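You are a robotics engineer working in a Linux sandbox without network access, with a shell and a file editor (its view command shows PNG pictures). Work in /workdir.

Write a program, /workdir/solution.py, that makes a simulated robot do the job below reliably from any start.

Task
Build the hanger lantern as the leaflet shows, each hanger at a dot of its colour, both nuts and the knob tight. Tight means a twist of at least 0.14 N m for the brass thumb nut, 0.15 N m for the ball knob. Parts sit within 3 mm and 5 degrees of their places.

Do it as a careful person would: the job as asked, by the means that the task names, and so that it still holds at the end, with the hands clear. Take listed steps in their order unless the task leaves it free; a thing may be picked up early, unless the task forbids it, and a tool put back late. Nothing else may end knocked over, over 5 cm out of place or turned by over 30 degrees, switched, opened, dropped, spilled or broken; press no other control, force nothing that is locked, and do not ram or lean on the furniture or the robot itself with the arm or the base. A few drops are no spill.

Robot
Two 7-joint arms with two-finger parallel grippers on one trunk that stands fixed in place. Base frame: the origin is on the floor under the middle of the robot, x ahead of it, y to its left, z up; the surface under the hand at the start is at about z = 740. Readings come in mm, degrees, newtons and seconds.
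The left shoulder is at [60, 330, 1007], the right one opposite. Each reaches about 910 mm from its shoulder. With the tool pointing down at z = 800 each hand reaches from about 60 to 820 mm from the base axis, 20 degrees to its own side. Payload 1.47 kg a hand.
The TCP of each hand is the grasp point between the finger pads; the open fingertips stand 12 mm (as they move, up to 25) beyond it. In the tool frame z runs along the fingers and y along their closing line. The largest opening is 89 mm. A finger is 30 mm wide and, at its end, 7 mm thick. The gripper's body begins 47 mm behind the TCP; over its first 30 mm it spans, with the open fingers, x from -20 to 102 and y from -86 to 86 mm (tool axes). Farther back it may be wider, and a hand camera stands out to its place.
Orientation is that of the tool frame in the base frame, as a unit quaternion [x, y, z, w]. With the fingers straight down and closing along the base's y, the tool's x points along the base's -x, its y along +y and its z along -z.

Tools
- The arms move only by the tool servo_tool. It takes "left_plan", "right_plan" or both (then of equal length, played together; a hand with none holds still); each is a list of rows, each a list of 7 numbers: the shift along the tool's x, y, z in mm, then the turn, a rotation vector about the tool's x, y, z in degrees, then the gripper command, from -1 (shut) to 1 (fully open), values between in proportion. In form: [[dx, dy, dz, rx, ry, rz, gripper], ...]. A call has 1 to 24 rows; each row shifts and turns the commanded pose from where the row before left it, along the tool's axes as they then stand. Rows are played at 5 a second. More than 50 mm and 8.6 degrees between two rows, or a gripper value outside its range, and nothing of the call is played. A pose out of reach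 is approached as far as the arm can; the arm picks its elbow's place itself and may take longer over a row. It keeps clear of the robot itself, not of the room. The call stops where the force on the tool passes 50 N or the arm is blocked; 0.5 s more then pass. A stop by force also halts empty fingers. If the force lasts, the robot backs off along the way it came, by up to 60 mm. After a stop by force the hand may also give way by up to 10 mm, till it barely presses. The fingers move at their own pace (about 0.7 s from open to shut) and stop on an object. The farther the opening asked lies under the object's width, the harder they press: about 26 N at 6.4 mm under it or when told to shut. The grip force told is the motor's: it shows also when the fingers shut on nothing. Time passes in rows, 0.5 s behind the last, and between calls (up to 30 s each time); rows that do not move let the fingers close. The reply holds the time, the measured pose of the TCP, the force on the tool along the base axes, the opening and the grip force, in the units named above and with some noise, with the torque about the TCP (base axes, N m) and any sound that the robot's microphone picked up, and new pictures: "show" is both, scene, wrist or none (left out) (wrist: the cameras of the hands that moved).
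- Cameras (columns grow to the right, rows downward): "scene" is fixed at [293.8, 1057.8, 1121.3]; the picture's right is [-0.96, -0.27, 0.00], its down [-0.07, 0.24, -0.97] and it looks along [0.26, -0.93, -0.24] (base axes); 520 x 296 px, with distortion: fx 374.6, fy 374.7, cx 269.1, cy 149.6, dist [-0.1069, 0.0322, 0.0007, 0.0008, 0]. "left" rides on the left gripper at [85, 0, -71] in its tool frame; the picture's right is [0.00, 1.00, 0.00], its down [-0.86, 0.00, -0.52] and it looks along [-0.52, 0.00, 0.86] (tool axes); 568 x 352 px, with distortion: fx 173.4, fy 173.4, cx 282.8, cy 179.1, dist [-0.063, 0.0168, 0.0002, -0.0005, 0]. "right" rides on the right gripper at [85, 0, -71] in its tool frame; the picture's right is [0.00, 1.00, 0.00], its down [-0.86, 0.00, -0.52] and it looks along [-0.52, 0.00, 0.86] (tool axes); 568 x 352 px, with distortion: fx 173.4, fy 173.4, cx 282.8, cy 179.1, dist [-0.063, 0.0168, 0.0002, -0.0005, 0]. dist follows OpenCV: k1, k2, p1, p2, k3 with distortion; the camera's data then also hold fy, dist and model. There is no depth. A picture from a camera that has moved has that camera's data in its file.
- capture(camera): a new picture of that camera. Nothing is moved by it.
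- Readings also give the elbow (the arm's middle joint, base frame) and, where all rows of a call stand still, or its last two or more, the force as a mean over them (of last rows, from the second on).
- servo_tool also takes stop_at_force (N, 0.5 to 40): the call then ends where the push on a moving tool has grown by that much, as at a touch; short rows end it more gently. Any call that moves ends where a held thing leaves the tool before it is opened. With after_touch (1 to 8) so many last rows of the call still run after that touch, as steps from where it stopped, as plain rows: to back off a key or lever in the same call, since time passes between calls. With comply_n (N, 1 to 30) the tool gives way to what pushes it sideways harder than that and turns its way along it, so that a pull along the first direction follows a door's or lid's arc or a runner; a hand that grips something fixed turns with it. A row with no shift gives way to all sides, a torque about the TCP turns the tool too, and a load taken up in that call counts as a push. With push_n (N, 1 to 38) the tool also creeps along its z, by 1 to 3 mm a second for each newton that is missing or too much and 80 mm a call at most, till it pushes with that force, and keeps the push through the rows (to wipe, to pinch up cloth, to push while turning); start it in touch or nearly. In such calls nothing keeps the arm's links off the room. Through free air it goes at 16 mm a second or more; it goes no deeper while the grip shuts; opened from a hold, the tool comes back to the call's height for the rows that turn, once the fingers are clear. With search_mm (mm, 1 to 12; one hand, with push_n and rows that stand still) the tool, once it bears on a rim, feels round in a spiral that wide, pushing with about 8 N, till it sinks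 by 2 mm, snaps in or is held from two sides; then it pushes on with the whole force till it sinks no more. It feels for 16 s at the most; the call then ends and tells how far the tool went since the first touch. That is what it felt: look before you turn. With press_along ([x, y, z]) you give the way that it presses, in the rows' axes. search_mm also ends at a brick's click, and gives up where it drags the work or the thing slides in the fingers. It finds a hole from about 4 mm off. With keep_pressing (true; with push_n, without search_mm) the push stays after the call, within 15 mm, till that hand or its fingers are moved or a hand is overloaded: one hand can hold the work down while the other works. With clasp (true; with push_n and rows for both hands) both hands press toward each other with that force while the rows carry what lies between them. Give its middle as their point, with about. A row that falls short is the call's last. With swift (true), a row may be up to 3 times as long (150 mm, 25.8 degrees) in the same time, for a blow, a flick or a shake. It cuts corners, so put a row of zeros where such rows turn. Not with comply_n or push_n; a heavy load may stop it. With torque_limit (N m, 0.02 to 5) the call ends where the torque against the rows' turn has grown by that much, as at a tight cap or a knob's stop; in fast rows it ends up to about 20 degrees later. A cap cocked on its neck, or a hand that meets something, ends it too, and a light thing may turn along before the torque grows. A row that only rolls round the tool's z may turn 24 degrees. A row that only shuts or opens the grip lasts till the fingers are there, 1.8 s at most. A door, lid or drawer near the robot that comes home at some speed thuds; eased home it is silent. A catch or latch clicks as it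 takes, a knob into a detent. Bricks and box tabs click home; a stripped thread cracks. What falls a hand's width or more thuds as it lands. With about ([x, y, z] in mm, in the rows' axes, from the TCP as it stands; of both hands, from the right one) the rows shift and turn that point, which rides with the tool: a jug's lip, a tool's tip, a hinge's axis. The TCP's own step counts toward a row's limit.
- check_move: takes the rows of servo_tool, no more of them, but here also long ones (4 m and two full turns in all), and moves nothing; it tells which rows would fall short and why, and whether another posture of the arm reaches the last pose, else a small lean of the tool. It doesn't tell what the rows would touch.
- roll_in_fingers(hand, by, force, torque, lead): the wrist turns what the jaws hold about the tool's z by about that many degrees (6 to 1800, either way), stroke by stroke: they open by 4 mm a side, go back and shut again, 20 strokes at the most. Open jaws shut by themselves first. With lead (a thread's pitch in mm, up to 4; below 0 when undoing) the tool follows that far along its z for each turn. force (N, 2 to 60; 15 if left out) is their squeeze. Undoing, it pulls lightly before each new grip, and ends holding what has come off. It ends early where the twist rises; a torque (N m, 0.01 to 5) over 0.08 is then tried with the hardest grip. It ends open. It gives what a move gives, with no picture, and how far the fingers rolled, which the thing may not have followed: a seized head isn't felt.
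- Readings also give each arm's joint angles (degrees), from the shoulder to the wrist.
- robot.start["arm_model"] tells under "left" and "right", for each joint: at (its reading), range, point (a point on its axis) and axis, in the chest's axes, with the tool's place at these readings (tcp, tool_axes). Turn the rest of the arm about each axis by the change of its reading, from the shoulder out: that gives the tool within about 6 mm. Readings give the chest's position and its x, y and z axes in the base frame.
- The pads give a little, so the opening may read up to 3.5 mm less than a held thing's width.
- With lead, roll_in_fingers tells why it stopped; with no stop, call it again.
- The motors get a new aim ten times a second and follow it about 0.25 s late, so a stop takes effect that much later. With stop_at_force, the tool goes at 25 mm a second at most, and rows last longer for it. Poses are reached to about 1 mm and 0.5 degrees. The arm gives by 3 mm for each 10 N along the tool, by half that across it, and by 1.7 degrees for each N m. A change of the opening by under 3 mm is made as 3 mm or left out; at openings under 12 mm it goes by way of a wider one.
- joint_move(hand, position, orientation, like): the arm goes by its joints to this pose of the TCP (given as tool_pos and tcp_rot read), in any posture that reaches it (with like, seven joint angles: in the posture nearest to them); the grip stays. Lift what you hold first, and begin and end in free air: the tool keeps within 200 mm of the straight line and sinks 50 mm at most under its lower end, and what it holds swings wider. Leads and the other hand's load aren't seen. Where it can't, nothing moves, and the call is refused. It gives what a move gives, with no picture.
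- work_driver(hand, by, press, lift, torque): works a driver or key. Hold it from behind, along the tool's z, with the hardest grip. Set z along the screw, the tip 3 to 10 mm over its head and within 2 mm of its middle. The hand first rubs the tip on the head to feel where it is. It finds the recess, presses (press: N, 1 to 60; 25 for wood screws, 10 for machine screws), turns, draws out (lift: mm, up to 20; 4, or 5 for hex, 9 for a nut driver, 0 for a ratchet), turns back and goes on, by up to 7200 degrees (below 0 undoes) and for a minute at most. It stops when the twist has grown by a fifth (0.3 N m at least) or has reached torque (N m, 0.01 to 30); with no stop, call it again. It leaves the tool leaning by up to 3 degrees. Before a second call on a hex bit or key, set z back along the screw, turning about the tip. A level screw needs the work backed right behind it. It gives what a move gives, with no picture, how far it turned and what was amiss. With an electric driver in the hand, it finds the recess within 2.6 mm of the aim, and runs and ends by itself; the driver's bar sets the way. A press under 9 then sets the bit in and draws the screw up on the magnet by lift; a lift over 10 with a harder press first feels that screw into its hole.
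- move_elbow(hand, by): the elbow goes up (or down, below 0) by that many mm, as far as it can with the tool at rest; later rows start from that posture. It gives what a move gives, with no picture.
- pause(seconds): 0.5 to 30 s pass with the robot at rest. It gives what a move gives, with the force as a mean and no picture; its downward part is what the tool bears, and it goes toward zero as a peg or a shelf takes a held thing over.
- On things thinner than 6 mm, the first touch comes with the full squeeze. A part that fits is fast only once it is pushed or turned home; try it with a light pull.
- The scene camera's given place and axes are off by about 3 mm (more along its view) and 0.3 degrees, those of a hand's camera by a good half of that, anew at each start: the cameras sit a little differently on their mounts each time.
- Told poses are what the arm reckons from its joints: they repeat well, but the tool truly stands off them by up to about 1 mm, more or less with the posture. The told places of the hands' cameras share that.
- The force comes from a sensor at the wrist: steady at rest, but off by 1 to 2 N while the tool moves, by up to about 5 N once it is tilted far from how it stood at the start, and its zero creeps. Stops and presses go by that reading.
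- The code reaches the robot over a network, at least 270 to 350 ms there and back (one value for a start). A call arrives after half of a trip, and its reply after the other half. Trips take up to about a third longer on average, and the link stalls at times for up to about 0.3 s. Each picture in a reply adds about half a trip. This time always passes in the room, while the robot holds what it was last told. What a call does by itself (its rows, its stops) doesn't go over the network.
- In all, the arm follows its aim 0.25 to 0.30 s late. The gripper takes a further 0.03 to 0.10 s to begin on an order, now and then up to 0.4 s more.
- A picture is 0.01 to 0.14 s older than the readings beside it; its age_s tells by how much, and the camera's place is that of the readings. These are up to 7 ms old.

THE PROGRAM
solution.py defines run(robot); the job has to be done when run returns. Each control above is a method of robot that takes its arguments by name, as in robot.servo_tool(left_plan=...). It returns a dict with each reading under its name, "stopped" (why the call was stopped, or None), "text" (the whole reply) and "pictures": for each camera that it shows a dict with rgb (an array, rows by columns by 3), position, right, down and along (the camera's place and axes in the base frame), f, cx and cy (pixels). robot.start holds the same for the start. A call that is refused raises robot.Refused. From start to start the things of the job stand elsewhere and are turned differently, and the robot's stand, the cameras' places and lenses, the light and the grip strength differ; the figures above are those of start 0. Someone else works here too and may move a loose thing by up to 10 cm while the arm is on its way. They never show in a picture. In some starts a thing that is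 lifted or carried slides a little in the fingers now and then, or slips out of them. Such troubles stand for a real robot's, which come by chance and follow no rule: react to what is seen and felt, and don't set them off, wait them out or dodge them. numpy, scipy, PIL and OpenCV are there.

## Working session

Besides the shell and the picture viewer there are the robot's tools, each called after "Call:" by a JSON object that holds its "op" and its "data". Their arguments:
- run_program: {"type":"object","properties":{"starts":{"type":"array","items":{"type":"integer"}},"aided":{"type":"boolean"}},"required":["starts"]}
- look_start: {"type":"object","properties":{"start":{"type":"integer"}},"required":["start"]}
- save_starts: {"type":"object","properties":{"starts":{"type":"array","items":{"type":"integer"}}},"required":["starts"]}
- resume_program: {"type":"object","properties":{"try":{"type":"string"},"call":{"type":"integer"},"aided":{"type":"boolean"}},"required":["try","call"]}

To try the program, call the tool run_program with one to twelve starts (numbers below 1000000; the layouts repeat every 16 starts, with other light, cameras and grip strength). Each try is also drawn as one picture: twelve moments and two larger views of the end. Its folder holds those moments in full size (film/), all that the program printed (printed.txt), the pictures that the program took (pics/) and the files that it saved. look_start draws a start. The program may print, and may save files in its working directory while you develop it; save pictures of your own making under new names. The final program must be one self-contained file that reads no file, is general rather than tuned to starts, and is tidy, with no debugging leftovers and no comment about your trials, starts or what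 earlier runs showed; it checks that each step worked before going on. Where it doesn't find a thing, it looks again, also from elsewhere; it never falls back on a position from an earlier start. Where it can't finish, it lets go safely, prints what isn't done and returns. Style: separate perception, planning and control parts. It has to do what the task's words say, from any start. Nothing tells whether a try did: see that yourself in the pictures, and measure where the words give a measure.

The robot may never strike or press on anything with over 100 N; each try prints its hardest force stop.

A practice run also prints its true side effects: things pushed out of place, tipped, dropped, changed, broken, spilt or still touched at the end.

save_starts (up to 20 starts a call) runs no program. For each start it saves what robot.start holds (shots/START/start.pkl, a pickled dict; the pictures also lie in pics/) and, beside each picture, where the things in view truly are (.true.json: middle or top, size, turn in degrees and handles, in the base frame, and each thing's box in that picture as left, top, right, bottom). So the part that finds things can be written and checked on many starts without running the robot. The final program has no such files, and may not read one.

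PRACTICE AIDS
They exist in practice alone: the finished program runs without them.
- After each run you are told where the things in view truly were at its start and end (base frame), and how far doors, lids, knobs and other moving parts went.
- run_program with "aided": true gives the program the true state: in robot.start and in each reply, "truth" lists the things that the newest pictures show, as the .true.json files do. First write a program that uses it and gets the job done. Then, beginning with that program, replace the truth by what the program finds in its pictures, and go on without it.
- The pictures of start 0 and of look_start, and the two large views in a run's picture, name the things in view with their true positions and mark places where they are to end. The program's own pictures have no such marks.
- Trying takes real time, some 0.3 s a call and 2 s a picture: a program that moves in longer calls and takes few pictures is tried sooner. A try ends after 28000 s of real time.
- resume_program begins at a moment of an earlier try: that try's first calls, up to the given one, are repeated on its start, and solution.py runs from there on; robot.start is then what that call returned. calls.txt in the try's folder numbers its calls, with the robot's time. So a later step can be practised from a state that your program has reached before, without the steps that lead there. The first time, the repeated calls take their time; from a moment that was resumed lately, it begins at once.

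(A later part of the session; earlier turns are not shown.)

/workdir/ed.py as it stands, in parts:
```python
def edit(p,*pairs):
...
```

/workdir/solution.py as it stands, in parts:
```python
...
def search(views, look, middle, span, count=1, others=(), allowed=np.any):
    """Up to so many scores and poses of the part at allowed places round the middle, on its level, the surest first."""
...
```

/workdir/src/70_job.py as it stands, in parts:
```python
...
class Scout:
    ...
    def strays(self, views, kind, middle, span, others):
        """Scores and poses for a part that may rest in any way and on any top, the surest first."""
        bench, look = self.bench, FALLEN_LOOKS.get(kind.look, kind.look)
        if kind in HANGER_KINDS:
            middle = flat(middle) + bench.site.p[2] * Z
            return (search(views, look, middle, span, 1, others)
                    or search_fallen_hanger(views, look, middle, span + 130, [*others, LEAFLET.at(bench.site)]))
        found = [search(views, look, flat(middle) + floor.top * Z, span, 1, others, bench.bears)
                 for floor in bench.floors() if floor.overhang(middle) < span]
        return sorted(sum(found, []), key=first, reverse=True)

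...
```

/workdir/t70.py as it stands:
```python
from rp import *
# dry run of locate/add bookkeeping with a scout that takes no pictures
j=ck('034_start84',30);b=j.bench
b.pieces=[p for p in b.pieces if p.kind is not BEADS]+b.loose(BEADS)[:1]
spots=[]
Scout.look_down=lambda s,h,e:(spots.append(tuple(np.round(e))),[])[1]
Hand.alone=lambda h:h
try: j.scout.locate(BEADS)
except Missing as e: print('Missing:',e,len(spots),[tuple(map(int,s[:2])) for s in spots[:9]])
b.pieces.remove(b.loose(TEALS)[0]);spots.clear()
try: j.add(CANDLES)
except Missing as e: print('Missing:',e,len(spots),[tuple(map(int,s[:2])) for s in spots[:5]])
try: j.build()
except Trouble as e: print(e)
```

View /workdir/runs/035_start102/film.png

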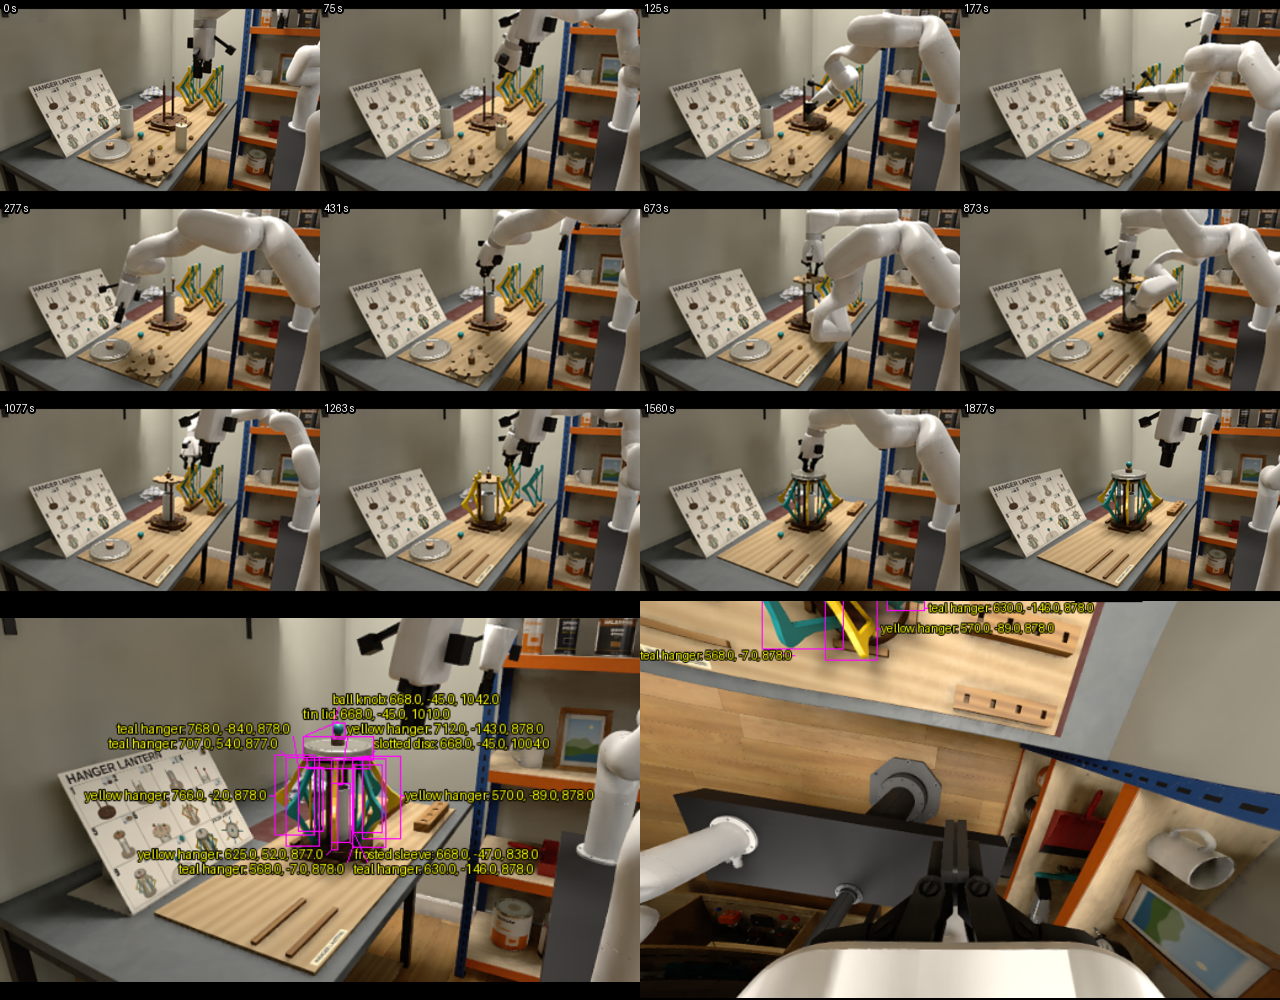

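```bash
cd /workdir; cat > /tmp/e.py <<'E'
import sys; sys.path.insert(0,'/workdir')
from ed import edit
edit('src/70_job.py',('''            return (search(views, look, middle, span, 1, others)
''','''            return (search(views, look, middle, 2 * span, 1, others)
'''))
E
python /tmp/e.py; awk 'length>120' src/*.py; sed -i 's/^with Pool(2) as P: print.*//' t75.py; python t75.py; python t70.py 2>&1 | tail -3; ./b.sh final; grep -n 'give_up\|open(\|pickle\|truth' solution.py; diff /tmp/solution_035.py solution.py | grep -c '^[<>]'; cp -r src /tmp/src_037; cp solution.py /tmp/solution_037.py
```

```text
yellow hanger [ 513.13 -119.55  752.54] ['0.42ok', '0.51ok', '-', '0.46ok', '0.47ok']
teal hanger [ 653.19 -174.57  752.4 ] ['0.49ok', '0.49ok', '0.49ok', '0.47ok', '0.55ok']
yellow hanger [ 653.18 -119.5   752.7 ] ['0.53ok', '0.39BAD', '0.47ok', '0.48ok', '0.51ok']
yellow hanger [ 653.83 -230.25  752.47] ['0.36ok', '0.59ok', '0.46ok', '0.50ok', '0.48ok']
teal hanger [ 514.23 -175.01  752.25] ['0.40ok', '0.49ok', '0.40BAD', '0.46ok', '0.47ok']
teal hanger [ 653.79 -285.32  752.34] ['0.51ok', '0.46ok', '0.53ok', '0.52ok', '0.49ok']
teal hanger [ 514.17 -286.08  751.88] ['0.36ok', '0.50ok', '0.39ok', '0.39ok', '0.52ok']
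yellow hanger [ 514.75 -230.71  752.05] ['0.43BAD', '0.42ok', '0.39ok', '0.49ok', '0.40ok']
Trying again, as a teal hanger is not to be seen.
Trying again, as a teal hanger is not to be seen.
the work does not get on
2392 solution.py
35
```

Call:
{"op": "run_program", "data": {"starts": [111,113,114,115,116,117,118,120,123,125,126,128]}}

```text
start 111: the program ran to its end; ended at 1408 s after 665 calls; force stops 0; side effects: none; picture: runs/037_start111/film.png
truly, at the start (base frame, mm): battery candle middle [423.0, 5.0, 799.0], turned 89.0 degrees; frosted sleeve middle [671.0, 142.0, 816.0], turned -78.0 degrees; wooden bead middle [452.0, 114.0, 757.0], turned -158.0 degrees; wooden bead middle [432.0, 169.0, 757.0], turned -169.0 degrees; slotted disc middle [435.0, 351.0, 790.0], turned -6.0 degrees; yellow hanger middle [453.0, -270.0, 877.0], turned 0.0 degrees; teal hanger middle [453.0, -325.0, 877.0], turned 0.0 degrees; yellow hanger middle [453.0, -380.0, 877.0], turned 0.0 degrees; teal hanger middle [453.0, -435.0, 877.0], turned 0.0 degrees; yellow hanger middle [593.0, -270.0, 877.0], turned 0.0 degrees; teal hanger middle [593.0, -325.0, 877.0], turned 0.0 degrees; yellow hanger middle [593.0, -380.0, 877.0], turned 0.0 degrees; teal hanger middle [593.0, -435.0, 877.0], turned 0.0 degrees; tin lid middle [642.0, 303.0, 766.0], turned -90.0 degrees; brass thumb nut middle [507.0, 142.0, 755.0], turned 57.0 degrees; brass thumb nut middle [552.0, 125.0, 755.0], turned -90.0 degrees
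truly, at the end (base frame, mm): frosted sleeve middle [568.0, -45.0, 838.0], turned -79.0 degrees; slotted disc middle [569.0, -45.0, 1004.0], turned -89.0 degrees; yellow hanger middle [525.0, 53.0, 878.0], turned 114.0 degrees; teal hanger middle [607.0, 55.0, 878.0], turned 69.0 degrees; yellow hanger middle [613.0, -143.0, 878.0], turned -66.0 degrees; teal hanger middle [531.0, -145.0, 878.0], turned -111.0 degrees; yellow hanger middle [471.0, -89.0, 878.0], turned -156.0 degrees; teal hanger middle [669.0, -84.0, 878.0], turned -21.0 degrees; yellow hanger middle [667.0, -1.0, 878.0], turned 24.0 degrees; teal hanger middle [469.0, -7.0, 878.0], turned 159.0 degrees; tin lid middle [570.0, -45.0, 1010.0], turned -118.0 degrees; ball knob middle [569.0, -45.0, 1042.0], turned -101.0 degrees
The lantern is built.

start 113: the program ran to its end; ended at 1876 s after 315 calls; force stops 0; side effects: none; picture: runs/037_start113/film.png
truly, at the start (base frame, mm): battery candle middle [340.0, 73.0, 799.0], turned 90.0 degrees; frosted sleeve middle [617.0, 210.0, 816.0], turned -90.0 degrees; wooden bead middle [477.0, 164.0, 757.0], turned 107.0 degrees; wooden bead middle [357.0, 169.0, 757.0], turned -78.0 degrees; slotted disc middle [417.0, 353.0, 790.0], turned -90.0 degrees; yellow hanger middle [403.0, -220.0, 877.0], turned 0.0 degrees; teal hanger middle [403.0, -275.0, 877.0], turned 0.0 degrees; yellow hanger middle [403.0, -330.0, 877.0], turned 0.0 degrees; teal hanger middle [403.0, -385.0, 877.0], turned 0.0 degrees; yellow hanger middle [543.0, -220.0, 877.0], turned 0.0 degrees; teal hanger middle [543.0, -275.0, 877.0], turned 0.0 degrees; yellow hanger middle [543.0, -330.0, 877.0], turned 0.0 degrees; teal hanger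 middle [543.0, -385.0, 877.0], turned 0.0 degrees; tin lid middle [592.0, 353.0, 766.0], turned -90.0 degrees; brass thumb nut middle [502.0, 230.0, 755.0], turned -90.0 degrees; brass thumb nut middle [420.0, 160.0, 755.0], turned -176.0 degrees
truly, at the end (base frame, mm): battery candle middle [518.0, 4.0, 815.0], turned 45.0 degrees; frosted sleeve middle [618.0, 132.0, 785.0], turned 114.0 degrees; wooden bead middle [477.0, 164.0, 757.0], turned 107.0 degrees; wooden bead middle [357.0, 169.0, 757.0], turned -78.0 degrees; slotted disc middle [417.0, 353.0, 790.0], turned -90.0 degrees; yellow hanger middle [403.0, -220.0, 877.0], turned 0.0 degrees; teal hanger middle [403.0, -275.0, 877.0], turned 0.0 degrees; yellow hanger middle [403.0, -330.0, 877.0], turned 0.0 degrees; teal hanger middle [403.0, -385.0, 877.0], turned 0.0 degrees; yellow hanger middle [543.0, -220.0, 877.0], turned 0.0 degrees; teal hanger middle [543.0, -275.0, 877.0], turned 0.0 degrees; yellow hanger middle [543.0, -330.0, 877.0], turned 0.0 degrees; teal hanger middle [543.0, -385.0, 877.0], turned 0.0 degrees; tin lid middle [592.0, 353.0, 766.0], turned -90.0 degrees; brass thumb nut middle [502.0, 230.0, 755.0], turned -90.0 degrees; brass thumb nut middle [420.0, 160.0, 755.0], turned -176.0 degrees
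Trying again, as the sleeve slipped out of the fingers.
Trying again, as no arm reaches there clear of other things.
Trying again, as no arm reaches there clear of other things.
Trying again, as the sleeve is no longer where it was.
Trying again, as no arm reaches there clear of other things.
Trying again, as the sleeve is no longer where it was.
Trying again, as no arm reaches there clear of other things.
Trying again, as the sleeve is no longer where it was.
Trying again, as no arm reaches there clear of other things.
Trying again, as no arm reaches there clear of other things.
Trying again, as no arm reaches there clear of other things.
Trying again, as no arm reaches there clear of other things.
Trying again, as no arm reaches there clear of other things.
Stopped, as the work does not get on. Not done: 1 x sleeve not fitted, 2 x bead not fitted, 1 x disc not fitted, 2 x nut not fitted, 4 x yellow hanger not fitted, 4 x teal hanger not fitted, 1 x lid not fitted, 1 x knob not fitted.

start 114: the program ran to its end; ended at 1271 s after 550 calls; force stops 0; side effects: none; picture: runs/037_start114/film.png
truly, at the start (base frame, mm): battery candle middle [439.0, 295.0, 799.0], turned -178.0 degrees; frosted sleeve middle [707.0, 233.0, 816.0], turned 88.0 degrees; wooden bead middle [489.0, 195.0, 757.0], turned -24.0 degrees; wooden bead middle [437.0, 164.0, 757.0], turned -97.0 degrees; slotted disc middle [488.0, 476.0, 790.0], turned -153.0 degrees; yellow hanger middle [503.0, -170.0, 877.0], turned 0.0 degrees; teal hanger middle [503.0, -225.0, 877.0], turned 0.0 degrees; yellow hanger middle [503.0, -280.0, 877.0], turned 0.0 degrees; teal hanger middle [503.0, -335.0, 877.0], turned 0.0 degrees; yellow hanger middle [643.0, -170.0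, 877.0], turned 0.0 degrees; teal hanger middle [643.0, -225.0, 877.0], turned 0.0 degrees; yellow hanger middle [643.0, -280.0, 877.0], turned 0.0 degrees; teal hanger middle [643.0, -335.0, 877.0], turned 0.0 degrees; tin lid middle [715.0, 396.0, 766.0], turned 178.0 degrees; brass thumb nut middle [583.0, 306.0, 755.0], turned 113.0 degrees; brass thumb nut middle [542.0, 185.0, 755.0], turned -79.0 degrees
truly, at the end (base frame, mm): frosted sleeve middle [619.0, 56.0, 838.0], turned 25.0 degrees; slotted disc middle [619.0, 56.0, 1004.0], turned 43.0 degrees; yellow hanger middle [664.0, 153.0, 877.0], turned 65.0 degrees; teal hanger middle [504.0, -224.0, 877.0], turned 0.0 degrees; yellow hanger middle [702.0, -269.0, 764.0], turned -84.0 degrees; teal hanger middle [504.0, -334.0, 877.0], turned 0.0 degrees; yellow hanger middle [521.0, 100.0, 877.0], turned 155.0 degrees; teal hanger middle [644.0, -221.0, 877.0], turned 0.0 degrees; yellow hanger middle [717.0, 10.0, 877.0], turned -25.0 degrees; teal hanger middle [644.0, -334.0, 877.0], turned 0.0 degrees; tin lid middle [715.0, 397.0, 766.0], turned 178.0 degrees; brass thumb nut middle [653.0, 86.0, 986.0], turned 33.0 degrees; brass thumb nut middle [585.0, 24.0, 986.0], turned -143.0 degrees; ball knob middle [640.0, 240.0, 764.0], turned -176.0 degrees; primer spray can middle [280.0, -660.0, 1311.0], turned -180.0 degrees
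Trying again, as the disc slipped out of the fingers.
Trying again, as the yellow hanger slipped out of the fingers.
Trying again, as no arm reaches there clear of other things.
Trying again, as no arm reaches there clear of other things.
Trying again, as no arm reaches there clear of other things.
Trying again, as no arm reaches there clear of other things.
Trying again, as no arm reaches there clear of other things.
Trying again, as no arm reaches there clear of other things.
Trying again, as no arm reaches there clear of other things.
Trying again, as no arm reaches there clear of other things.
Trying again, as no arm reaches there clear of other things.
Trying again, as no arm reaches there clear of other things.
Trying again, as no arm reaches there clear of other things.
Trying again, as no arm reaches there clear of other things.
Stopped, as the work does not get on. Not done: 1 x yellow hanger not fitted, 4 x teal hanger not fitted, 1 x lid not fitted, 1 x knob not fitted.

start 115: the program ran to its end; ended at 1435 s after 667 calls; force stops 0; side effects: none; picture: runs/037_start115/film.png
truly, at the start (base frame, mm): battery candle middle [433.0, 162.0, 799.0], turned 88.0 degrees; frosted sleeve middle [682.0, 208.0, 816.0], turned -11.0 degrees; wooden bead middle [427.0, 98.0, 757.0], turned -170.0 degrees; wooden bead middle [380.0, 246.0, 757.0], turned 83.0 degrees; slotted disc middle [437.0, 391.0, 790.0], turned -141.0 degrees; yellow hanger middle [453.0, -220.0, 877.0], turned 0.0 degrees; teal hanger middle [453.0, -275.0, 877.0], turned 0.0 degrees; yellow hanger middle [453.0, -330.0, 877.0], turned 0.0 degrees; teal hanger middle [453.0, -385.0, 877.0], turned 0.0 degrees; yellow hanger middle [593.0, -220.0, 877.0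], turned 0.0 degrees; teal hanger middle [593.0, -275.0, 877.0], turned 0.0 degrees; yellow hanger middle [593.0, -330.0, 877.0], turned 0.0 degrees; teal hanger middle [593.0, -385.0, 877.0], turned 0.0 degrees; tin lid middle [642.0, 353.0, 766.0], turned -90.0 degrees; brass thumb nut middle [500.0, 241.0, 755.0], turned -166.0 degrees; brass thumb nut middle [552.0, 175.0, 755.0], turned -90.0 degrees
truly, at the end (base frame, mm): battery candle middle [568.0, 6.0, 815.0], turned 28.0 degrees; frosted sleeve middle [567.0, 5.0, 838.0], turned -26.0 degrees; slotted disc middle [568.0, 6.0, 1004.0], turned 90.0 degrees; yellow hanger middle [527.0, 105.0, 878.0], turned 113.0 degrees; teal hanger middle [609.0, 105.0, 878.0], turned 68.0 degrees; yellow hanger middle [609.0, -93.0, 878.0], turned -68.0 degrees; teal hanger middle [526.0, -93.0, 878.0], turned -113.0 degrees; yellow hanger middle [469.0, -35.0, 878.0], turned -158.0 degrees; teal hanger middle [667.0, -35.0, 878.0], turned -22.0 degrees; yellow hanger middle [667.0, 47.0, 877.0], turned 23.0 degrees; teal hanger middle [469.0, 46.0, 878.0], turned 157.0 degrees; tin lid middle [568.0, 6.0, 1010.0], turned -135.0 degrees; ball knob middle [568.0, 6.0, 1042.0], turned -133.0 degrees
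The lantern is built.

start 116: the program ran to its end; ended at 1751 s after 738 calls; force stops 0; side effects: none; picture: runs/037_start116/film.png
truly, at the start (base frame, mm): battery candle middle [518.0, 336.0, 799.0], turned 83.0 degrees; frosted sleeve middle [820.0, 299.0, 816.0], turned 79.0 degrees; wooden bead middle [571.0, 351.0, 757.0], turned -70.0 degrees; wooden bead middle [502.0, 199.0, 757.0], turned 101.0 degrees; slotted disc middle [567.0, 453.0, 790.0], turned -90.0 degrees; yellow hanger middle [553.0, -120.0, 877.0], turned 0.0 degrees; teal hanger middle [553.0, -175.0, 877.0], turned 0.0 degrees; yellow hanger middle [553.0, -230.0, 877.0], turned 0.0 degrees; teal hanger middle [553.0, -285.0, 877.0], turned 0.0 degrees; yellow hanger middle [693.0, -120.0, 877.0], turned 0.0 degrees; teal hanger middle [693.0, -175.0, 877.0], turned 0.0 degrees; yellow hanger middle [693.0, -230.0, 877.0], turned 0.0 degrees; teal hanger middle [693.0, -285.0, 877.0], turned 0.0 degrees; tin lid middle [742.0, 453.0, 766.0], turned -90.0 degrees; brass thumb nut middle [638.0, 314.0, 755.0], turned 170.0 degrees; brass thumb nut middle [564.0, 254.0, 755.0], turned -76.0 degrees
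truly, at the end (base frame, mm): frosted sleeve middle [668.0, 105.0, 838.0], turned 81.0 degrees; slotted disc middle [669.0, 104.0, 1004.0], turned -89.0 degrees; yellow hanger middle [624.0, 202.0, 878.0], turned 114.0 degrees; teal hanger middle [707.0, 205.0, 878.0], turned 69.0 degrees; yellow hanger middle [712.0, 7.0, 878.0], turned -66.0 degrees; teal hanger middle [630.0, 5.0, 878.0], turned -111.0 degrees; yellow hanger middle [570.0, 61.0, 878.0], turned -156.0 degrees; teal hanger middle [769.0, 67.0, 877.0], turned -21.0 degrees; yellow hanger middle [766.0, 148.0, 878.0], turned 24.0 degrees; teal hanger middle [568.0, 143.0, 878.0], turned 159.0 degrees; tin lid middle [669.0, 104.0, 1010.0], turned -119.0 degrees; ball knob middle [669.0, 104.0, 1042.0], turned 31.0 degrees; primer spray can middle [330.0, -610.0, 1311.0], turned 180.0 degrees; black spray paint can middle [230.0, -630.0, 1311.0], turned -165.0 degrees; mug middle [310.0, -620.0, 895.0], turned 20.0 degrees
The lantern is built.

start 117: the program ran to its end; ended at 1376 s after 663 calls; force stops 0; side effects: none; picture: runs/037_start117/film.png
truly, at the start (base frame, mm): battery candle middle [455.0, 201.0, 799.0], turned -87.0 degrees; frosted sleeve middle [701.0, 256.0, 816.0], turned -81.0 degrees; wooden bead middle [451.0, 124.0, 757.0], turned 96.0 degrees; wooden bead middle [359.0, 284.0, 750.0], turned 91.0 degrees; slotted disc middle [421.0, 444.0, 789.0], turned 155.0 degrees; yellow hanger middle [453.0, -170.0, 877.0], turned 0.0 degrees; teal hanger middle [453.0, -225.0, 877.0], turned 0.0 degrees; yellow hanger middle [453.0, -280.0, 877.0], turned 0.0 degrees; teal hanger middle [453.0, -335.0, 877.0], turned 0.0 degrees; yellow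 hanger middle [593.0, -170.0, 877.0], turned 0.0 degrees; teal hanger middle [593.0, -225.0, 877.0], turned 0.0 degrees; yellow hanger middle [593.0, -280.0, 877.0], turned 0.0 degrees; teal hanger middle [593.0, -335.0, 877.0], turned 0.0 degrees; tin lid middle [642.0, 403.0, 766.0], turned -90.0 degrees; brass thumb nut middle [465.0, 310.0, 755.0], turned -26.0 degrees; brass thumb nut middle [495.0, 261.0, 755.0], turned 74.0 degrees
truly, at the end (base frame, mm): frosted sleeve middle [568.0, 55.0, 838.0], turned -96.0 degrees; slotted disc middle [568.0, 55.0, 1004.0], turned 91.0 degrees; yellow hanger middle [525.0, 153.0, 878.0], turned 114.0 degrees; teal hanger middle [607.0, 155.0, 878.0], turned 69.0 degrees; yellow hanger middle [611.0, -43.0, 878.0], turned -66.0 degrees; teal hanger middle [529.0, -45.0, 878.0], turned -111.0 degrees; yellow hanger middle [470.0, 12.0, 878.0], turned -156.0 degrees; teal hanger middle [668.0, 16.0, 878.0], turned -21.0 degrees; yellow hanger middle [667.0, 98.0, 878.0], turned 24.0 degrees; teal hanger middle [469.0, 94.0, 878.0], turned 159.0 degrees; tin lid middle [569.0, 55.0, 1010.0], turned -119.0 degrees; ball knob middle [568.0, 55.0, 1042.0], turned 150.0 degrees; primer spray can middle [230.0, -660.0, 1311.0], turned 180.0 degrees
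The lantern is built.

start 118: the program ran to its end; ended at 1775 s after 788 calls; force stops 0; side effects: none; picture: runs/037_start118/film.png
truly, at the start (base frame, mm): battery candle middle [515.0, 142.0, 799.0], turned -136.0 degrees; frosted sleeve middle [767.0, 160.0, 816.0], turned -90.0 degrees; wooden bead middle [852.0, 120.0, 750.0], turned -94.0 degrees; wooden bead middle [505.0, 58.0, 757.0], turned 160.0 degrees; slotted disc middle [546.0, 316.0, 790.0], turned -90.0 degrees; yellow hanger middle [553.0, -270.0, 877.0], turned 0.0 degrees; teal hanger middle [553.0, -325.0, 877.0], turned 0.0 degrees; yellow hanger middle [553.0, -380.0, 877.0], turned 0.0 degrees; teal hanger middle [553.0, -435.0, 877.0], turned 0.0 degrees; yellow hanger middle [693.0, -270.0, 877.0], turned 0.0 degrees; teal hanger middle [693.0, -325.0, 877.0], turned 0.0 degrees; yellow hanger middle [693.0, -380.0, 877.0], turned 0.0 degrees; teal hanger middle [693.0, -435.0, 877.0], turned 0.0 degrees; tin lid middle [742.0, 303.0, 766.0], turned -90.0 degrees; brass thumb nut middle [583.0, 193.0, 755.0], turned -160.0 degrees; brass thumb nut middle [609.0, 75.0, 755.0], turned 177.0 degrees
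truly, at the end (base frame, mm): frosted sleeve middle [668.0, -46.0, 838.0], turned -75.0 degrees; slotted disc middle [668.0, -46.0, 1004.0], turned -89.0 degrees; yellow hanger middle [626.0, 53.0, 878.0], turned 113.0 degrees; teal hanger middle [708.0, 54.0, 878.0], turned 68.0 degrees; yellow hanger middle [710.0, -144.0, 878.0], turned -67.0 degrees; teal hanger middle [629.0, -145.0, 878.0], turned -112.0 degrees; yellow hanger middle [570.0, -88.0, 878.0], turned -157.0 degrees; teal hanger middle [768.0, -86.0, 878.0], turned -22.0 degrees; yellow hanger middle [767.0, -3.0, 878.0], turned 23.0 degrees; teal hanger middle [569.0, -6.0, 878.0], turned 158.0 degrees; tin lid middle [668.0, -45.0, 1010.0], turned -104.0 degrees; ball knob middle [668.0, -46.0, 1042.0], turned -129.0 degrees
Trying again, as no arm reaches there clear of other things.
The lantern is built.

start 120: the program ran to its end; ended at 1557 s after 733 calls; force stops 0; side effects: none; picture: runs/037_start120/film.png
truly, at the start (base frame, mm): battery candle middle [419.0, 196.0, 799.0], turned 118.0 degrees; frosted sleeve middle [667.0, 310.0, 816.0], turned -90.0 degrees; wooden bead middle [456.0, 317.0, 757.0], turned 129.0 degrees; wooden bead middle [359.0, 284.0, 750.0], turned -89.0 degrees; slotted disc middle [467.0, 453.0, 790.0], turned -90.0 degrees; yellow hanger middle [453.0, -120.0, 877.0], turned 0.0 degrees; teal hanger middle [453.0, -175.0, 877.0], turned 0.0 degrees; yellow hanger middle [453.0, -230.0, 877.0], turned 0.0 degrees; teal hanger middle [453.0, -285.0, 877.0], turned 0.0 degrees; yellow hanger middle [593.0, -120.0, 877.0], turned 0.0 degrees; teal hanger middle [593.0, -175.0, 877.0], turned 0.0 degrees; yellow hanger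 middle [593.0, -230.0, 877.0], turned 0.0 degrees; teal hanger middle [593.0, -285.0, 877.0], turned 0.0 degrees; tin lid middle [642.0, 453.0, 766.0], turned -90.0 degrees; brass thumb nut middle [552.0, 330.0, 755.0], turned -90.0 degrees; brass thumb nut middle [575.0, 271.0, 755.0], turned -63.0 degrees
truly, at the end (base frame, mm): frosted sleeve middle [568.0, 105.0, 838.0], turned -29.0 degrees; wooden bead middle [567.0, 151.0, 963.0], turned 163.0 degrees; slotted disc middle [568.0, 105.0, 1004.0], turned -90.0 degrees; yellow hanger middle [525.0, 204.0, 878.0], turned 113.0 degrees; teal hanger middle [607.0, 205.0, 878.0], turned 68.0 degrees; yellow hanger middle [610.0, 7.0, 878.0], turned -67.0 degrees; teal hanger middle [528.0, 6.0, 878.0], turned -112.0 degrees; yellow hanger middle [469.0, 63.0, 878.0], turned -157.0 degrees; teal hanger middle [667.0, 66.0, 878.0], turned -22.0 degrees; yellow hanger middle [666.0, 148.0, 878.0], turned 23.0 degrees; teal hanger middle [468.0, 145.0, 878.0], turned 158.0 degrees; tin lid middle [567.0, 106.0, 1010.0], turned -134.0 degrees; ball knob middle [568.0, 105.0, 1042.0], turned -53.0 degrees; primer spray can middle [230.0, -610.0, 1311.0], turned -180.0 degrees; lantern base middle [568.0, 105.0, 870.0], turned -89.0 degrees
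Trying again, as the teal hanger slipped out of the fingers.
The lantern is built.

start 123: the program ran to its end; ended at 1704 s after 761 calls; force stops 0; side effects: none; picture: runs/037_start123/film.png
truly, at the start (base frame, mm): battery candle middle [527.0, 310.0, 799.0], turned -90.0 degrees; frosted sleeve middle [767.0, 310.0, 816.0], turned -90.0 degrees; wooden bead middle [479.0, 186.0, 757.0], turned 28.0 degrees; wooden bead middle [535.0, 254.0, 757.0], turned -66.0 degrees; slotted disc middle [518.0, 494.0, 789.0], turned -39.0 degrees; yellow hanger middle [553.0, -120.0, 877.0], turned 0.0 degrees; teal hanger middle [553.0, -175.0, 877.0], turned 0.0 degrees; yellow hanger middle [553.0, -230.0, 877.0], turned 0.0 degrees; teal hanger middle [553.0, -285.0, 877.0], turned 0.0 degrees; yellow hanger middle [693.0, -120.0, 877.0], turned 0.0 degrees; teal hanger middle [693.0, -175.0, 877.0], turned 0.0 degrees; yellow hanger middle [693.0, -230.0, 877.0], turned 0.0 degrees; teal hanger middle [693.0, -285.0, 877.0], turned 0.0 degrees; tin lid middle [742.0, 453.0, 766.0], turned -90.0 degrees; brass thumb nut middle [590.0, 337.0, 755.0], turned -65.0 degrees; brass thumb nut middle [652.0, 275.0, 755.0], turned -90.0 degrees
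truly, at the end (base frame, mm): frosted sleeve middle [668.0, 105.0, 838.0], turned -88.0 degrees; slotted disc middle [669.0, 105.0, 1004.0], turned -88.0 degrees; yellow hanger middle [624.0, 203.0, 878.0], turned 114.0 degrees; teal hanger middle [706.0, 206.0, 878.0], turned 69.0 degrees; yellow hanger middle [712.0, 7.0, 878.0], turned -66.0 degrees; teal hanger middle [630.0, 5.0, 878.0], turned -111.0 degrees; yellow hanger middle [571.0, 61.0, 878.0], turned -156.0 degrees; teal hanger middle [769.0, 67.0, 878.0], turned -21.0 degrees; yellow hanger middle [766.0, 149.0, 878.0], turned 24.0 degrees; teal hanger middle [568.0, 143.0, 878.0], turned 159.0 degrees; tin lid middle [669.0, 106.0, 1010.0], turned -125.0 degrees; ball knob middle [669.0, 105.0, 1042.0], turned -83.0 degrees; primer spray can middle [330.0, -610.0, 1311.0], turned -180.0 degrees; black spray paint can middle [230.0, -630.0, 1311.0], turned -165.0 degrees; mug middle [310.0, -620.0, 895.0], turned 20.0 degrees
Trying again, as the yellow hanger slipped out of the fingers.
The lantern is built.

start 125: the program ran to its end; ended at 1720 s after 760 calls; force stops 0; side effects: none; picture: runs/037_start125/film.png
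truly, at the start (base frame, mm): battery candle middle [526.0, 277.0, 799.0], turned -134.0 degrees; frosted sleeve middle [767.0, 310.0, 816.0], turned -90.0 degrees; wooden bead middle [606.0, 345.0, 757.0], turned -175.0 degrees; wooden bead middle [629.0, 272.0, 757.0], turned 4.0 degrees; slotted disc middle [535.0, 543.0, 789.0], turned 117.0 degrees; yellow hanger middle [553.0, -120.0, 877.0], turned 0.0 degrees; teal hanger middle [553.0, -175.0, 877.0], turned 0.0 degrees; yellow hanger middle [553.0, -230.0, 877.0], turned 0.0 degrees; teal hanger middle [553.0, -285.0, 877.0], turned 0.0 degrees; yellow hanger middle [693.0, -120.0, 877.0], turned 0.0 degrees; teal hanger middle [693.0, -175.0, 877.0], turned 0.0 degrees; yellow hanger middle [693.0, -230.0, 877.0], turned 0.0 degrees; teal hanger middle [693.0, -285.0, 877.0], turned 0.0 degrees; tin lid middle [742.0, 453.0, 766.0], turned -90.0 degrees; brass thumb nut middle [652.0, 330.0, 755.0], turned -90.0 degrees; brass thumb nut middle [587.0, 220.0, 755.0], turned -72.0 degrees
truly, at the end (base frame, mm): frosted sleeve middle [669.0, 105.0, 838.0], turned -90.0 degrees; wooden bead middle [669.0, 151.0, 963.0], turned 170.0 degrees; slotted disc middle [669.0, 105.0, 1004.0], turned 90.0 degrees; yellow hanger middle [627.0, 204.0, 878.0], turned 113.0 degrees; teal hanger middle [710.0, 205.0, 878.0], turned 68.0 degrees; yellow hanger middle [710.0, 6.0, 878.0], turned -67.0 degrees; teal hanger middle [628.0, 6.0, 878.0], turned -112.0 degrees; yellow hanger middle [570.0, 64.0, 878.0], turned -157.0 degrees; teal hanger middle [768.0, 65.0, 878.0], turned -22.0 degrees; yellow hanger middle [768.0, 147.0, 877.0], turned 23.0 degrees; teal hanger middle [570.0, 146.0, 878.0], turned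 158.0 degrees; tin lid middle [670.0, 106.0, 1010.0], turned -120.0 degrees; ball knob middle [669.0, 105.0, 1042.0], turned -85.0 degrees; black spray paint can middle [230.0, -630.0, 1311.0], turned -165.0 degrees; lid middle [330.0, -610.0, 1395.0], turned -180.0 degrees; mug middle [310.0, -620.0, 895.0], turned 20.0 degrees
Trying again, as the bead is no longer where it was.
The lantern is built.

start 126: the program ran to its end; ended at 1476 s after 685 calls; force stops 0; side effects: none; picture: runs/037_start126/film.png
truly, at the start (base frame, mm): battery candle middle [400.0, 256.0, 799.0], turned -139.0 degrees; frosted sleeve middle [667.0, 310.0, 816.0], turned -90.0 degrees; wooden bead middle [413.0, 361.0, 757.0], turned 107.0 degrees; wooden bead middle [439.0, 173.0, 757.0], turned -84.0 degrees; slotted disc middle [449.0, 487.0, 790.0], turned 76.0 degrees; yellow hanger middle [453.0, -120.0, 877.0], turned 0.0 degrees; teal hanger middle [453.0, -175.0, 877.0], turned 0.0 degrees; yellow hanger middle [453.0, -230.0, 877.0], turned 0.0 degrees; teal hanger middle [453.0, -285.0, 877.0], turned 0.0 degrees; yellow hanger middle [593.0, -120.0, 877.0], turned 0.0 degrees; teal hanger middle [593.0, -175.0, 877.0], turned 0.0 degrees; yellow hanger middle [593.0, -230.0, 877.0], turned 0.0 degrees; teal hanger middle [593.0, -285.0, 877.0], turned 0.0 degrees; tin lid middle [642.0, 453.0, 766.0], turned -90.0 degrees; brass thumb nut middle [517.0, 291.0, 755.0], turned -1.0 degrees; brass thumb nut middle [552.0, 275.0, 755.0], turned -90.0 degrees
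truly, at the end (base frame, mm): frosted sleeve middle [567.0, 105.0, 838.0], turned -27.0 degrees; wooden bead middle [566.0, 151.0, 963.0], turned 79.0 degrees; slotted disc middle [569.0, 105.0, 1004.0], turned 91.0 degrees; yellow hanger middle [525.0, 203.0, 878.0], turned 114.0 degrees; teal hanger middle [607.0, 205.0, 878.0], turned 69.0 degrees; yellow hanger middle [612.0, 7.0, 878.0], turned -66.0 degrees; teal hanger middle [530.0, 5.0, 878.0], turned -111.0 degrees; yellow hanger middle [471.0, 61.0, 878.0], turned -156.0 degrees; teal hanger middle [668.0, 66.0, 878.0], turned -21.0 degrees; yellow hanger middle [666.0, 148.0, 878.0], turned 24.0 degrees; teal hanger middle [468.0, 143.0, 878.0], turned 159.0 degrees; tin lid middle [569.0, 105.0, 1010.0], turned -134.0 degrees; ball knob middle [569.0, 105.0, 1042.0], turned -124.0 degrees; lantern base middle [568.0, 105.0, 870.0], turned -89.0 degrees
The lantern is built.

start 128: the program ran to its end; ended at 1367 s after 664 calls; force stops 0; side effects: none; picture: runs/037_start128/film.png
truly, at the start (base frame, mm): battery candle middle [425.0, 74.0, 799.0], turned -23.0 degrees; frosted sleeve middle [667.0, 210.0, 816.0], turned -90.0 degrees; wooden bead middle [405.0, 138.0, 757.0], turned 82.0 degrees; wooden bead middle [381.0, 244.0, 757.0], turned -171.0 degrees; slotted disc middle [434.0, 399.0, 790.0], turned -18.0 degrees; yellow hanger middle [453.0, -220.0, 877.0], turned 0.0 degrees; teal hanger middle [453.0, -275.0, 877.0], turned 0.0 degrees; yellow hanger middle [453.0, -330.0, 877.0], turned 0.0 degrees; teal hanger middle [453.0, -385.0, 877.0], turned 0.0 degrees; yellow hanger middle [593.0, -220.0, 877.0], turned 0.0 degrees; teal hanger middle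 [593.0, -275.0, 877.0], turned 0.0 degrees; yellow hanger middle [593.0, -330.0, 877.0], turned 0.0 degrees; teal hanger middle [593.0, -385.0, 877.0], turned 0.0 degrees; tin lid middle [642.0, 353.0, 766.0], turned -90.0 degrees; brass thumb nut middle [506.0, 222.0, 755.0], turned 137.0 degrees; brass thumb nut middle [464.0, 144.0, 755.0], turned -61.0 degrees
truly, at the end (base frame, mm): battery candle middle [569.0, 5.0, 815.0], turned 98.0 degrees; frosted sleeve middle [569.0, 5.0, 838.0], turned -103.0 degrees; slotted disc middle [570.0, 4.0, 1004.0], turned -88.0 degrees; yellow hanger middle [526.0, 102.0, 878.0], turned 114.0 degrees; teal hanger middle [607.0, 105.0, 878.0], turned 69.0 degrees; yellow hanger middle [613.0, -93.0, 877.0], turned -66.0 degrees; teal hanger middle [531.0, -96.0, 878.0], turned -111.0 degrees; yellow hanger middle [471.0, -39.0, 878.0], turned -156.0 degrees; teal hanger middle [670.0, -33.0, 878.0], turned -21.0 degrees; yellow hanger middle [667.0, 49.0, 878.0], turned 24.0 degrees; teal hanger middle [469.0, 43.0, 878.0], turned 159.0 degrees; tin lid middle [570.0, 4.0, 1010.0], turned -133.0 degrees; ball knob middle [570.0, 4.0, 1042.0], turned 33.0 degrees
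The lantern is built.
```

```bash
cd /workdir; cmp solution.py /tmp/solution_037.py && echo same; tail -12 runs/037_start114/calls.txt; ls runs/037_start114/pics/*.png | sort -t/ -k4 -n | tail -6; ls runs/037_start113/pics/*.png | wc -l; sed -n 252,356p src/50_plan.py
```

```text
same
538 1227.8 s joint_move
539 1230.8 s joint_move
540 1231.2 s capture
541 1241.1 s servo_tool
542 1244.9 s joint_move
543 1246.4 s servo_tool
544 1250.8 s joint_move
545 1251.2 s capture
546 1257.6 s joint_move
547 1258.0 s capture
548 1267.5 s servo_tool
549 1271.1 s joint_move
runs/037_start114/pics/587_right.png
runs/037_start114/pics/589_right.png
runs/037_start114/pics/595_right.png
runs/037_start114/pics/598_right.png
runs/037_start114/pics/603_right.png
runs/037_start114/pics/605_right.png
111

    def standing(self, piece, hold, near, margin=WORK_GAP):
        """Ways to stand up a held piece that had fallen: a hanger in a rack, anything else on the board or table.

        One that was upside down is only laid on its side. Their aim is the piece's pose once it touches down.
        """
        kind, bench = piece.kind, self.bench
        if kind in HANGER_KINDS:
            by_end = (hold.inv @ (fingertip(kind.width) * Z))[2] > kind.floor - 10
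            tools = [slot @ hold.inv for slot in bench.free_slots() if by_end]
            return self.setting(piece, hold, tools, kind.entry + 4, near, margin)
        if abs(hold.R[1, 2]) > 0.3:
            return []
        tilt = np.degrees(np.arctan2(hold.R[0, 2], -hold.R[2, 2]))
        tilt -= 90 * np.sign(tilt) * piece.upside_down
        height = -lowest(kind.load(hold) + gripper(kind.width)[:8], Pose(0 * Z, lean(0, tilt)))
        spots = [bench.under(flat(piece.heart) + bench.site.p[2] * Z), *bench.site @ self.SPARE_SPOTS]
        tools = [Pose(spot + height * Z, lean(yaw, tilt)) for spot in spots for yaw in range(0, 360, 30)]
        return self.setting(piece, hold, tools, 4, near, margin)

    def fetching(self, piece):
        """Ways to take the piece only to shift it to where it is easier to get at. Their aim is as for picking."""
        kind, found = piece.kind, []
        for tilt in (0, 20, 35, 48, 60, 70) if piece.fallen or kind not in HANGER_KINDS else ():
            plans = [Plan([backed(tool, kind.clear), tool, tool + LIFT * Z], (piece.pose, piece.pose.inv @ tool), cost)
                     for tool, cost in piece.rough_grips(tilt)]
            for pick in self.rank(plans, self.home.q, kind.widths[-1] + OPEN_BY, margin=0.5)[:6]:
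                onward = self.shifting(piece, pick.aim[1].inv, pick.q)
                found += [replace(pick, cost=pick.cost + bed.cost + 0.1 * tilt) for bed in onward[:1]]
        return sorted(found, key=lambda plan: plan.cost)

    def shifting(self, piece, hold, near, margin=WORK_GAP):
        """Ways to lay the held piece, tilted as it was found, on free board elsewhere. Their aim is its pose there."""
        tools, site, heart = [], self.bench.site, piece.pose.inv @ piece.heart
        beds, step = (self.SPARE_BEDS, 180) if piece.kind in HANGER_KINDS else (self.SPARE_SPOTS, 45)
        depth = lowest(piece.kind.shape.solids, Pose(0 * Z, piece.pose.R))
        for (x, y, yaw), turn in product(beds, range(0, 360, step)):
            axes = rot(Z, site.yaw + yaw + turn - azimuth_of(piece.pose.R[:, 2])) @ piece.pose.R
            if np.linalg.norm(flat(site @ [x, y, 0] - piece.heart)) > 30:
                tools.append(Pose(site @ [x, y, -depth] - flat(axes @ heart), axes) @ hold.inv)
        return self.setting(piece, hold, tools, 12, near, margin)

    def setting(self, piece, hold, tools, clear_above, near, margin):
        """Ways to bring the held piece down to one of these poses of the tool, clear of things till so far above it."""
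        kind = piece.kind
        plans = [Plan([tool + LIFT * Z, tool + clear_above * Z, tool + 2 * Z, backed(tool, kind.clear)], tool @ hold)
                 for tool in tools]
        opening = max(kind.widths) + kind.release
        return self.rank(plans, near, opening, [piece], kind.load(hold), laden=1, margin=margin)

    def placing(self, piece, lifted, hold, seat, near, margin=WORK_GAP):
        """Ways to bring the held piece to its seat and leave it there.

        Their aim is the seat, turned as it is to be met, the turn that starts a threaded piece, and the poses
        that lead a hanger from its rack to the lantern.
        """
        kind, plans = piece.kind, []
        for turn in kind.turns:
            turned = seat @ upright(0 * Z, turn)
            place = self.bench.place_of(kind, turned)
            way_in = [stop_before(place, hold, stop) for stop in kind.stops]
            landed = stop_before(place, hold, (0, 0, kind.rest))
            lead_ins = list(carries(lifted, hold, way_in[0])) if kind in HANGER_KINDS else [[]]
            for twist in (96, 40) if kind.torque else (0,):
                twisting = swept(landed, -twist, place.p)
                way = [*way_in, landed, *twisting, backed(twisting[-1], kind.clear)]
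                plans += [Plan(lead_in + way, (turned, twist, lead_in), 4.0 * (twist == 40)) for lead_in in lead_ins]
        opening = kind.width + kind.release - 2 * kind.shy
        return self.rank(plans, near, opening, [piece], kind.load(hold), laden=len(lead_ins[0]) + 1, margin=margin)

    def screwing(self, piece, tilt, angle, near):
        """Ways for clockwise strokes on a nut or knob. Their aim is the grip on it when it is home, and the angle."""
        kind, plans = piece.kind, []
        for side in ALL_ROUND:
            grip = kind.grip(side, tilt)
            tool = grip + piece.pose.p
            plans.append(Plan([backed(tool, kind.clear - 10), tool, *swept(tool, -angle, piece.pose.p)], (grip, angle)))
        return self.rank(plans, near, kind.width + kind.release, but=[piece])

    def turning(self, angle, tilt, near):
        """Ways to turn the lantern with open fingers that push on both nuts. The tool tilts away from the shoulder."""
        lantern, sense, plans = self.bench.lantern, np.sign(angle), []
        inward = unit(flat(self.arm.shoulder - lantern.p))
        slope = rot(np.cross(Z, inward), tilt)
        tip = lantern @ ((DISC_SEAT + DISC_TOP + 3 + 0.85 * tilt) * Z)
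        for side in (0, 180):
            axes = slope @ lean(lantern.yaw + side - sense * (SPANNER_TRAIL + SPANNER_SLACK), 0)
            tool = Pose(tip - fingertip(SPANNER_GAP) * axes[:, 2], axes)
            turning = swept(tool, angle + sense * SPANNER_SLACK, tip, slope @ Z)
            eased = swept(turning[-1], -sense * 6, tip, slope @ Z)[-1]
            way_out = [eased, backed(eased, 36), backed(eased, 64) + 30 * inward]
            plans.append(Plan([backed(tool, 36), tool, *turning, *way_out]))
        return self.rank(plans, near, SPANNER_GAP, but=[BASE, *self.bench.fitted(NUTS)])

    def pressing(self, near):
        """Ways to bring the shut fingers just over the base's rim, between two sockets, to hold it down."""
        plans = []
        for side in range(0, 360, 45):
            for tilt in (45, 60, 75):
                axes = lean(side + 180, tilt)
                tip = 77 * heading(side) + (BASE_TOP + 7) * Z + PAD * axes[:, 0]
                tool = self.bench.lantern @ Pose(tip - fingertip(0) * axes[:, 2], axes)
                plans.append(Plan([backed(tool, 60), tool]))
        return self.rank(plans, near, 0.0)
```

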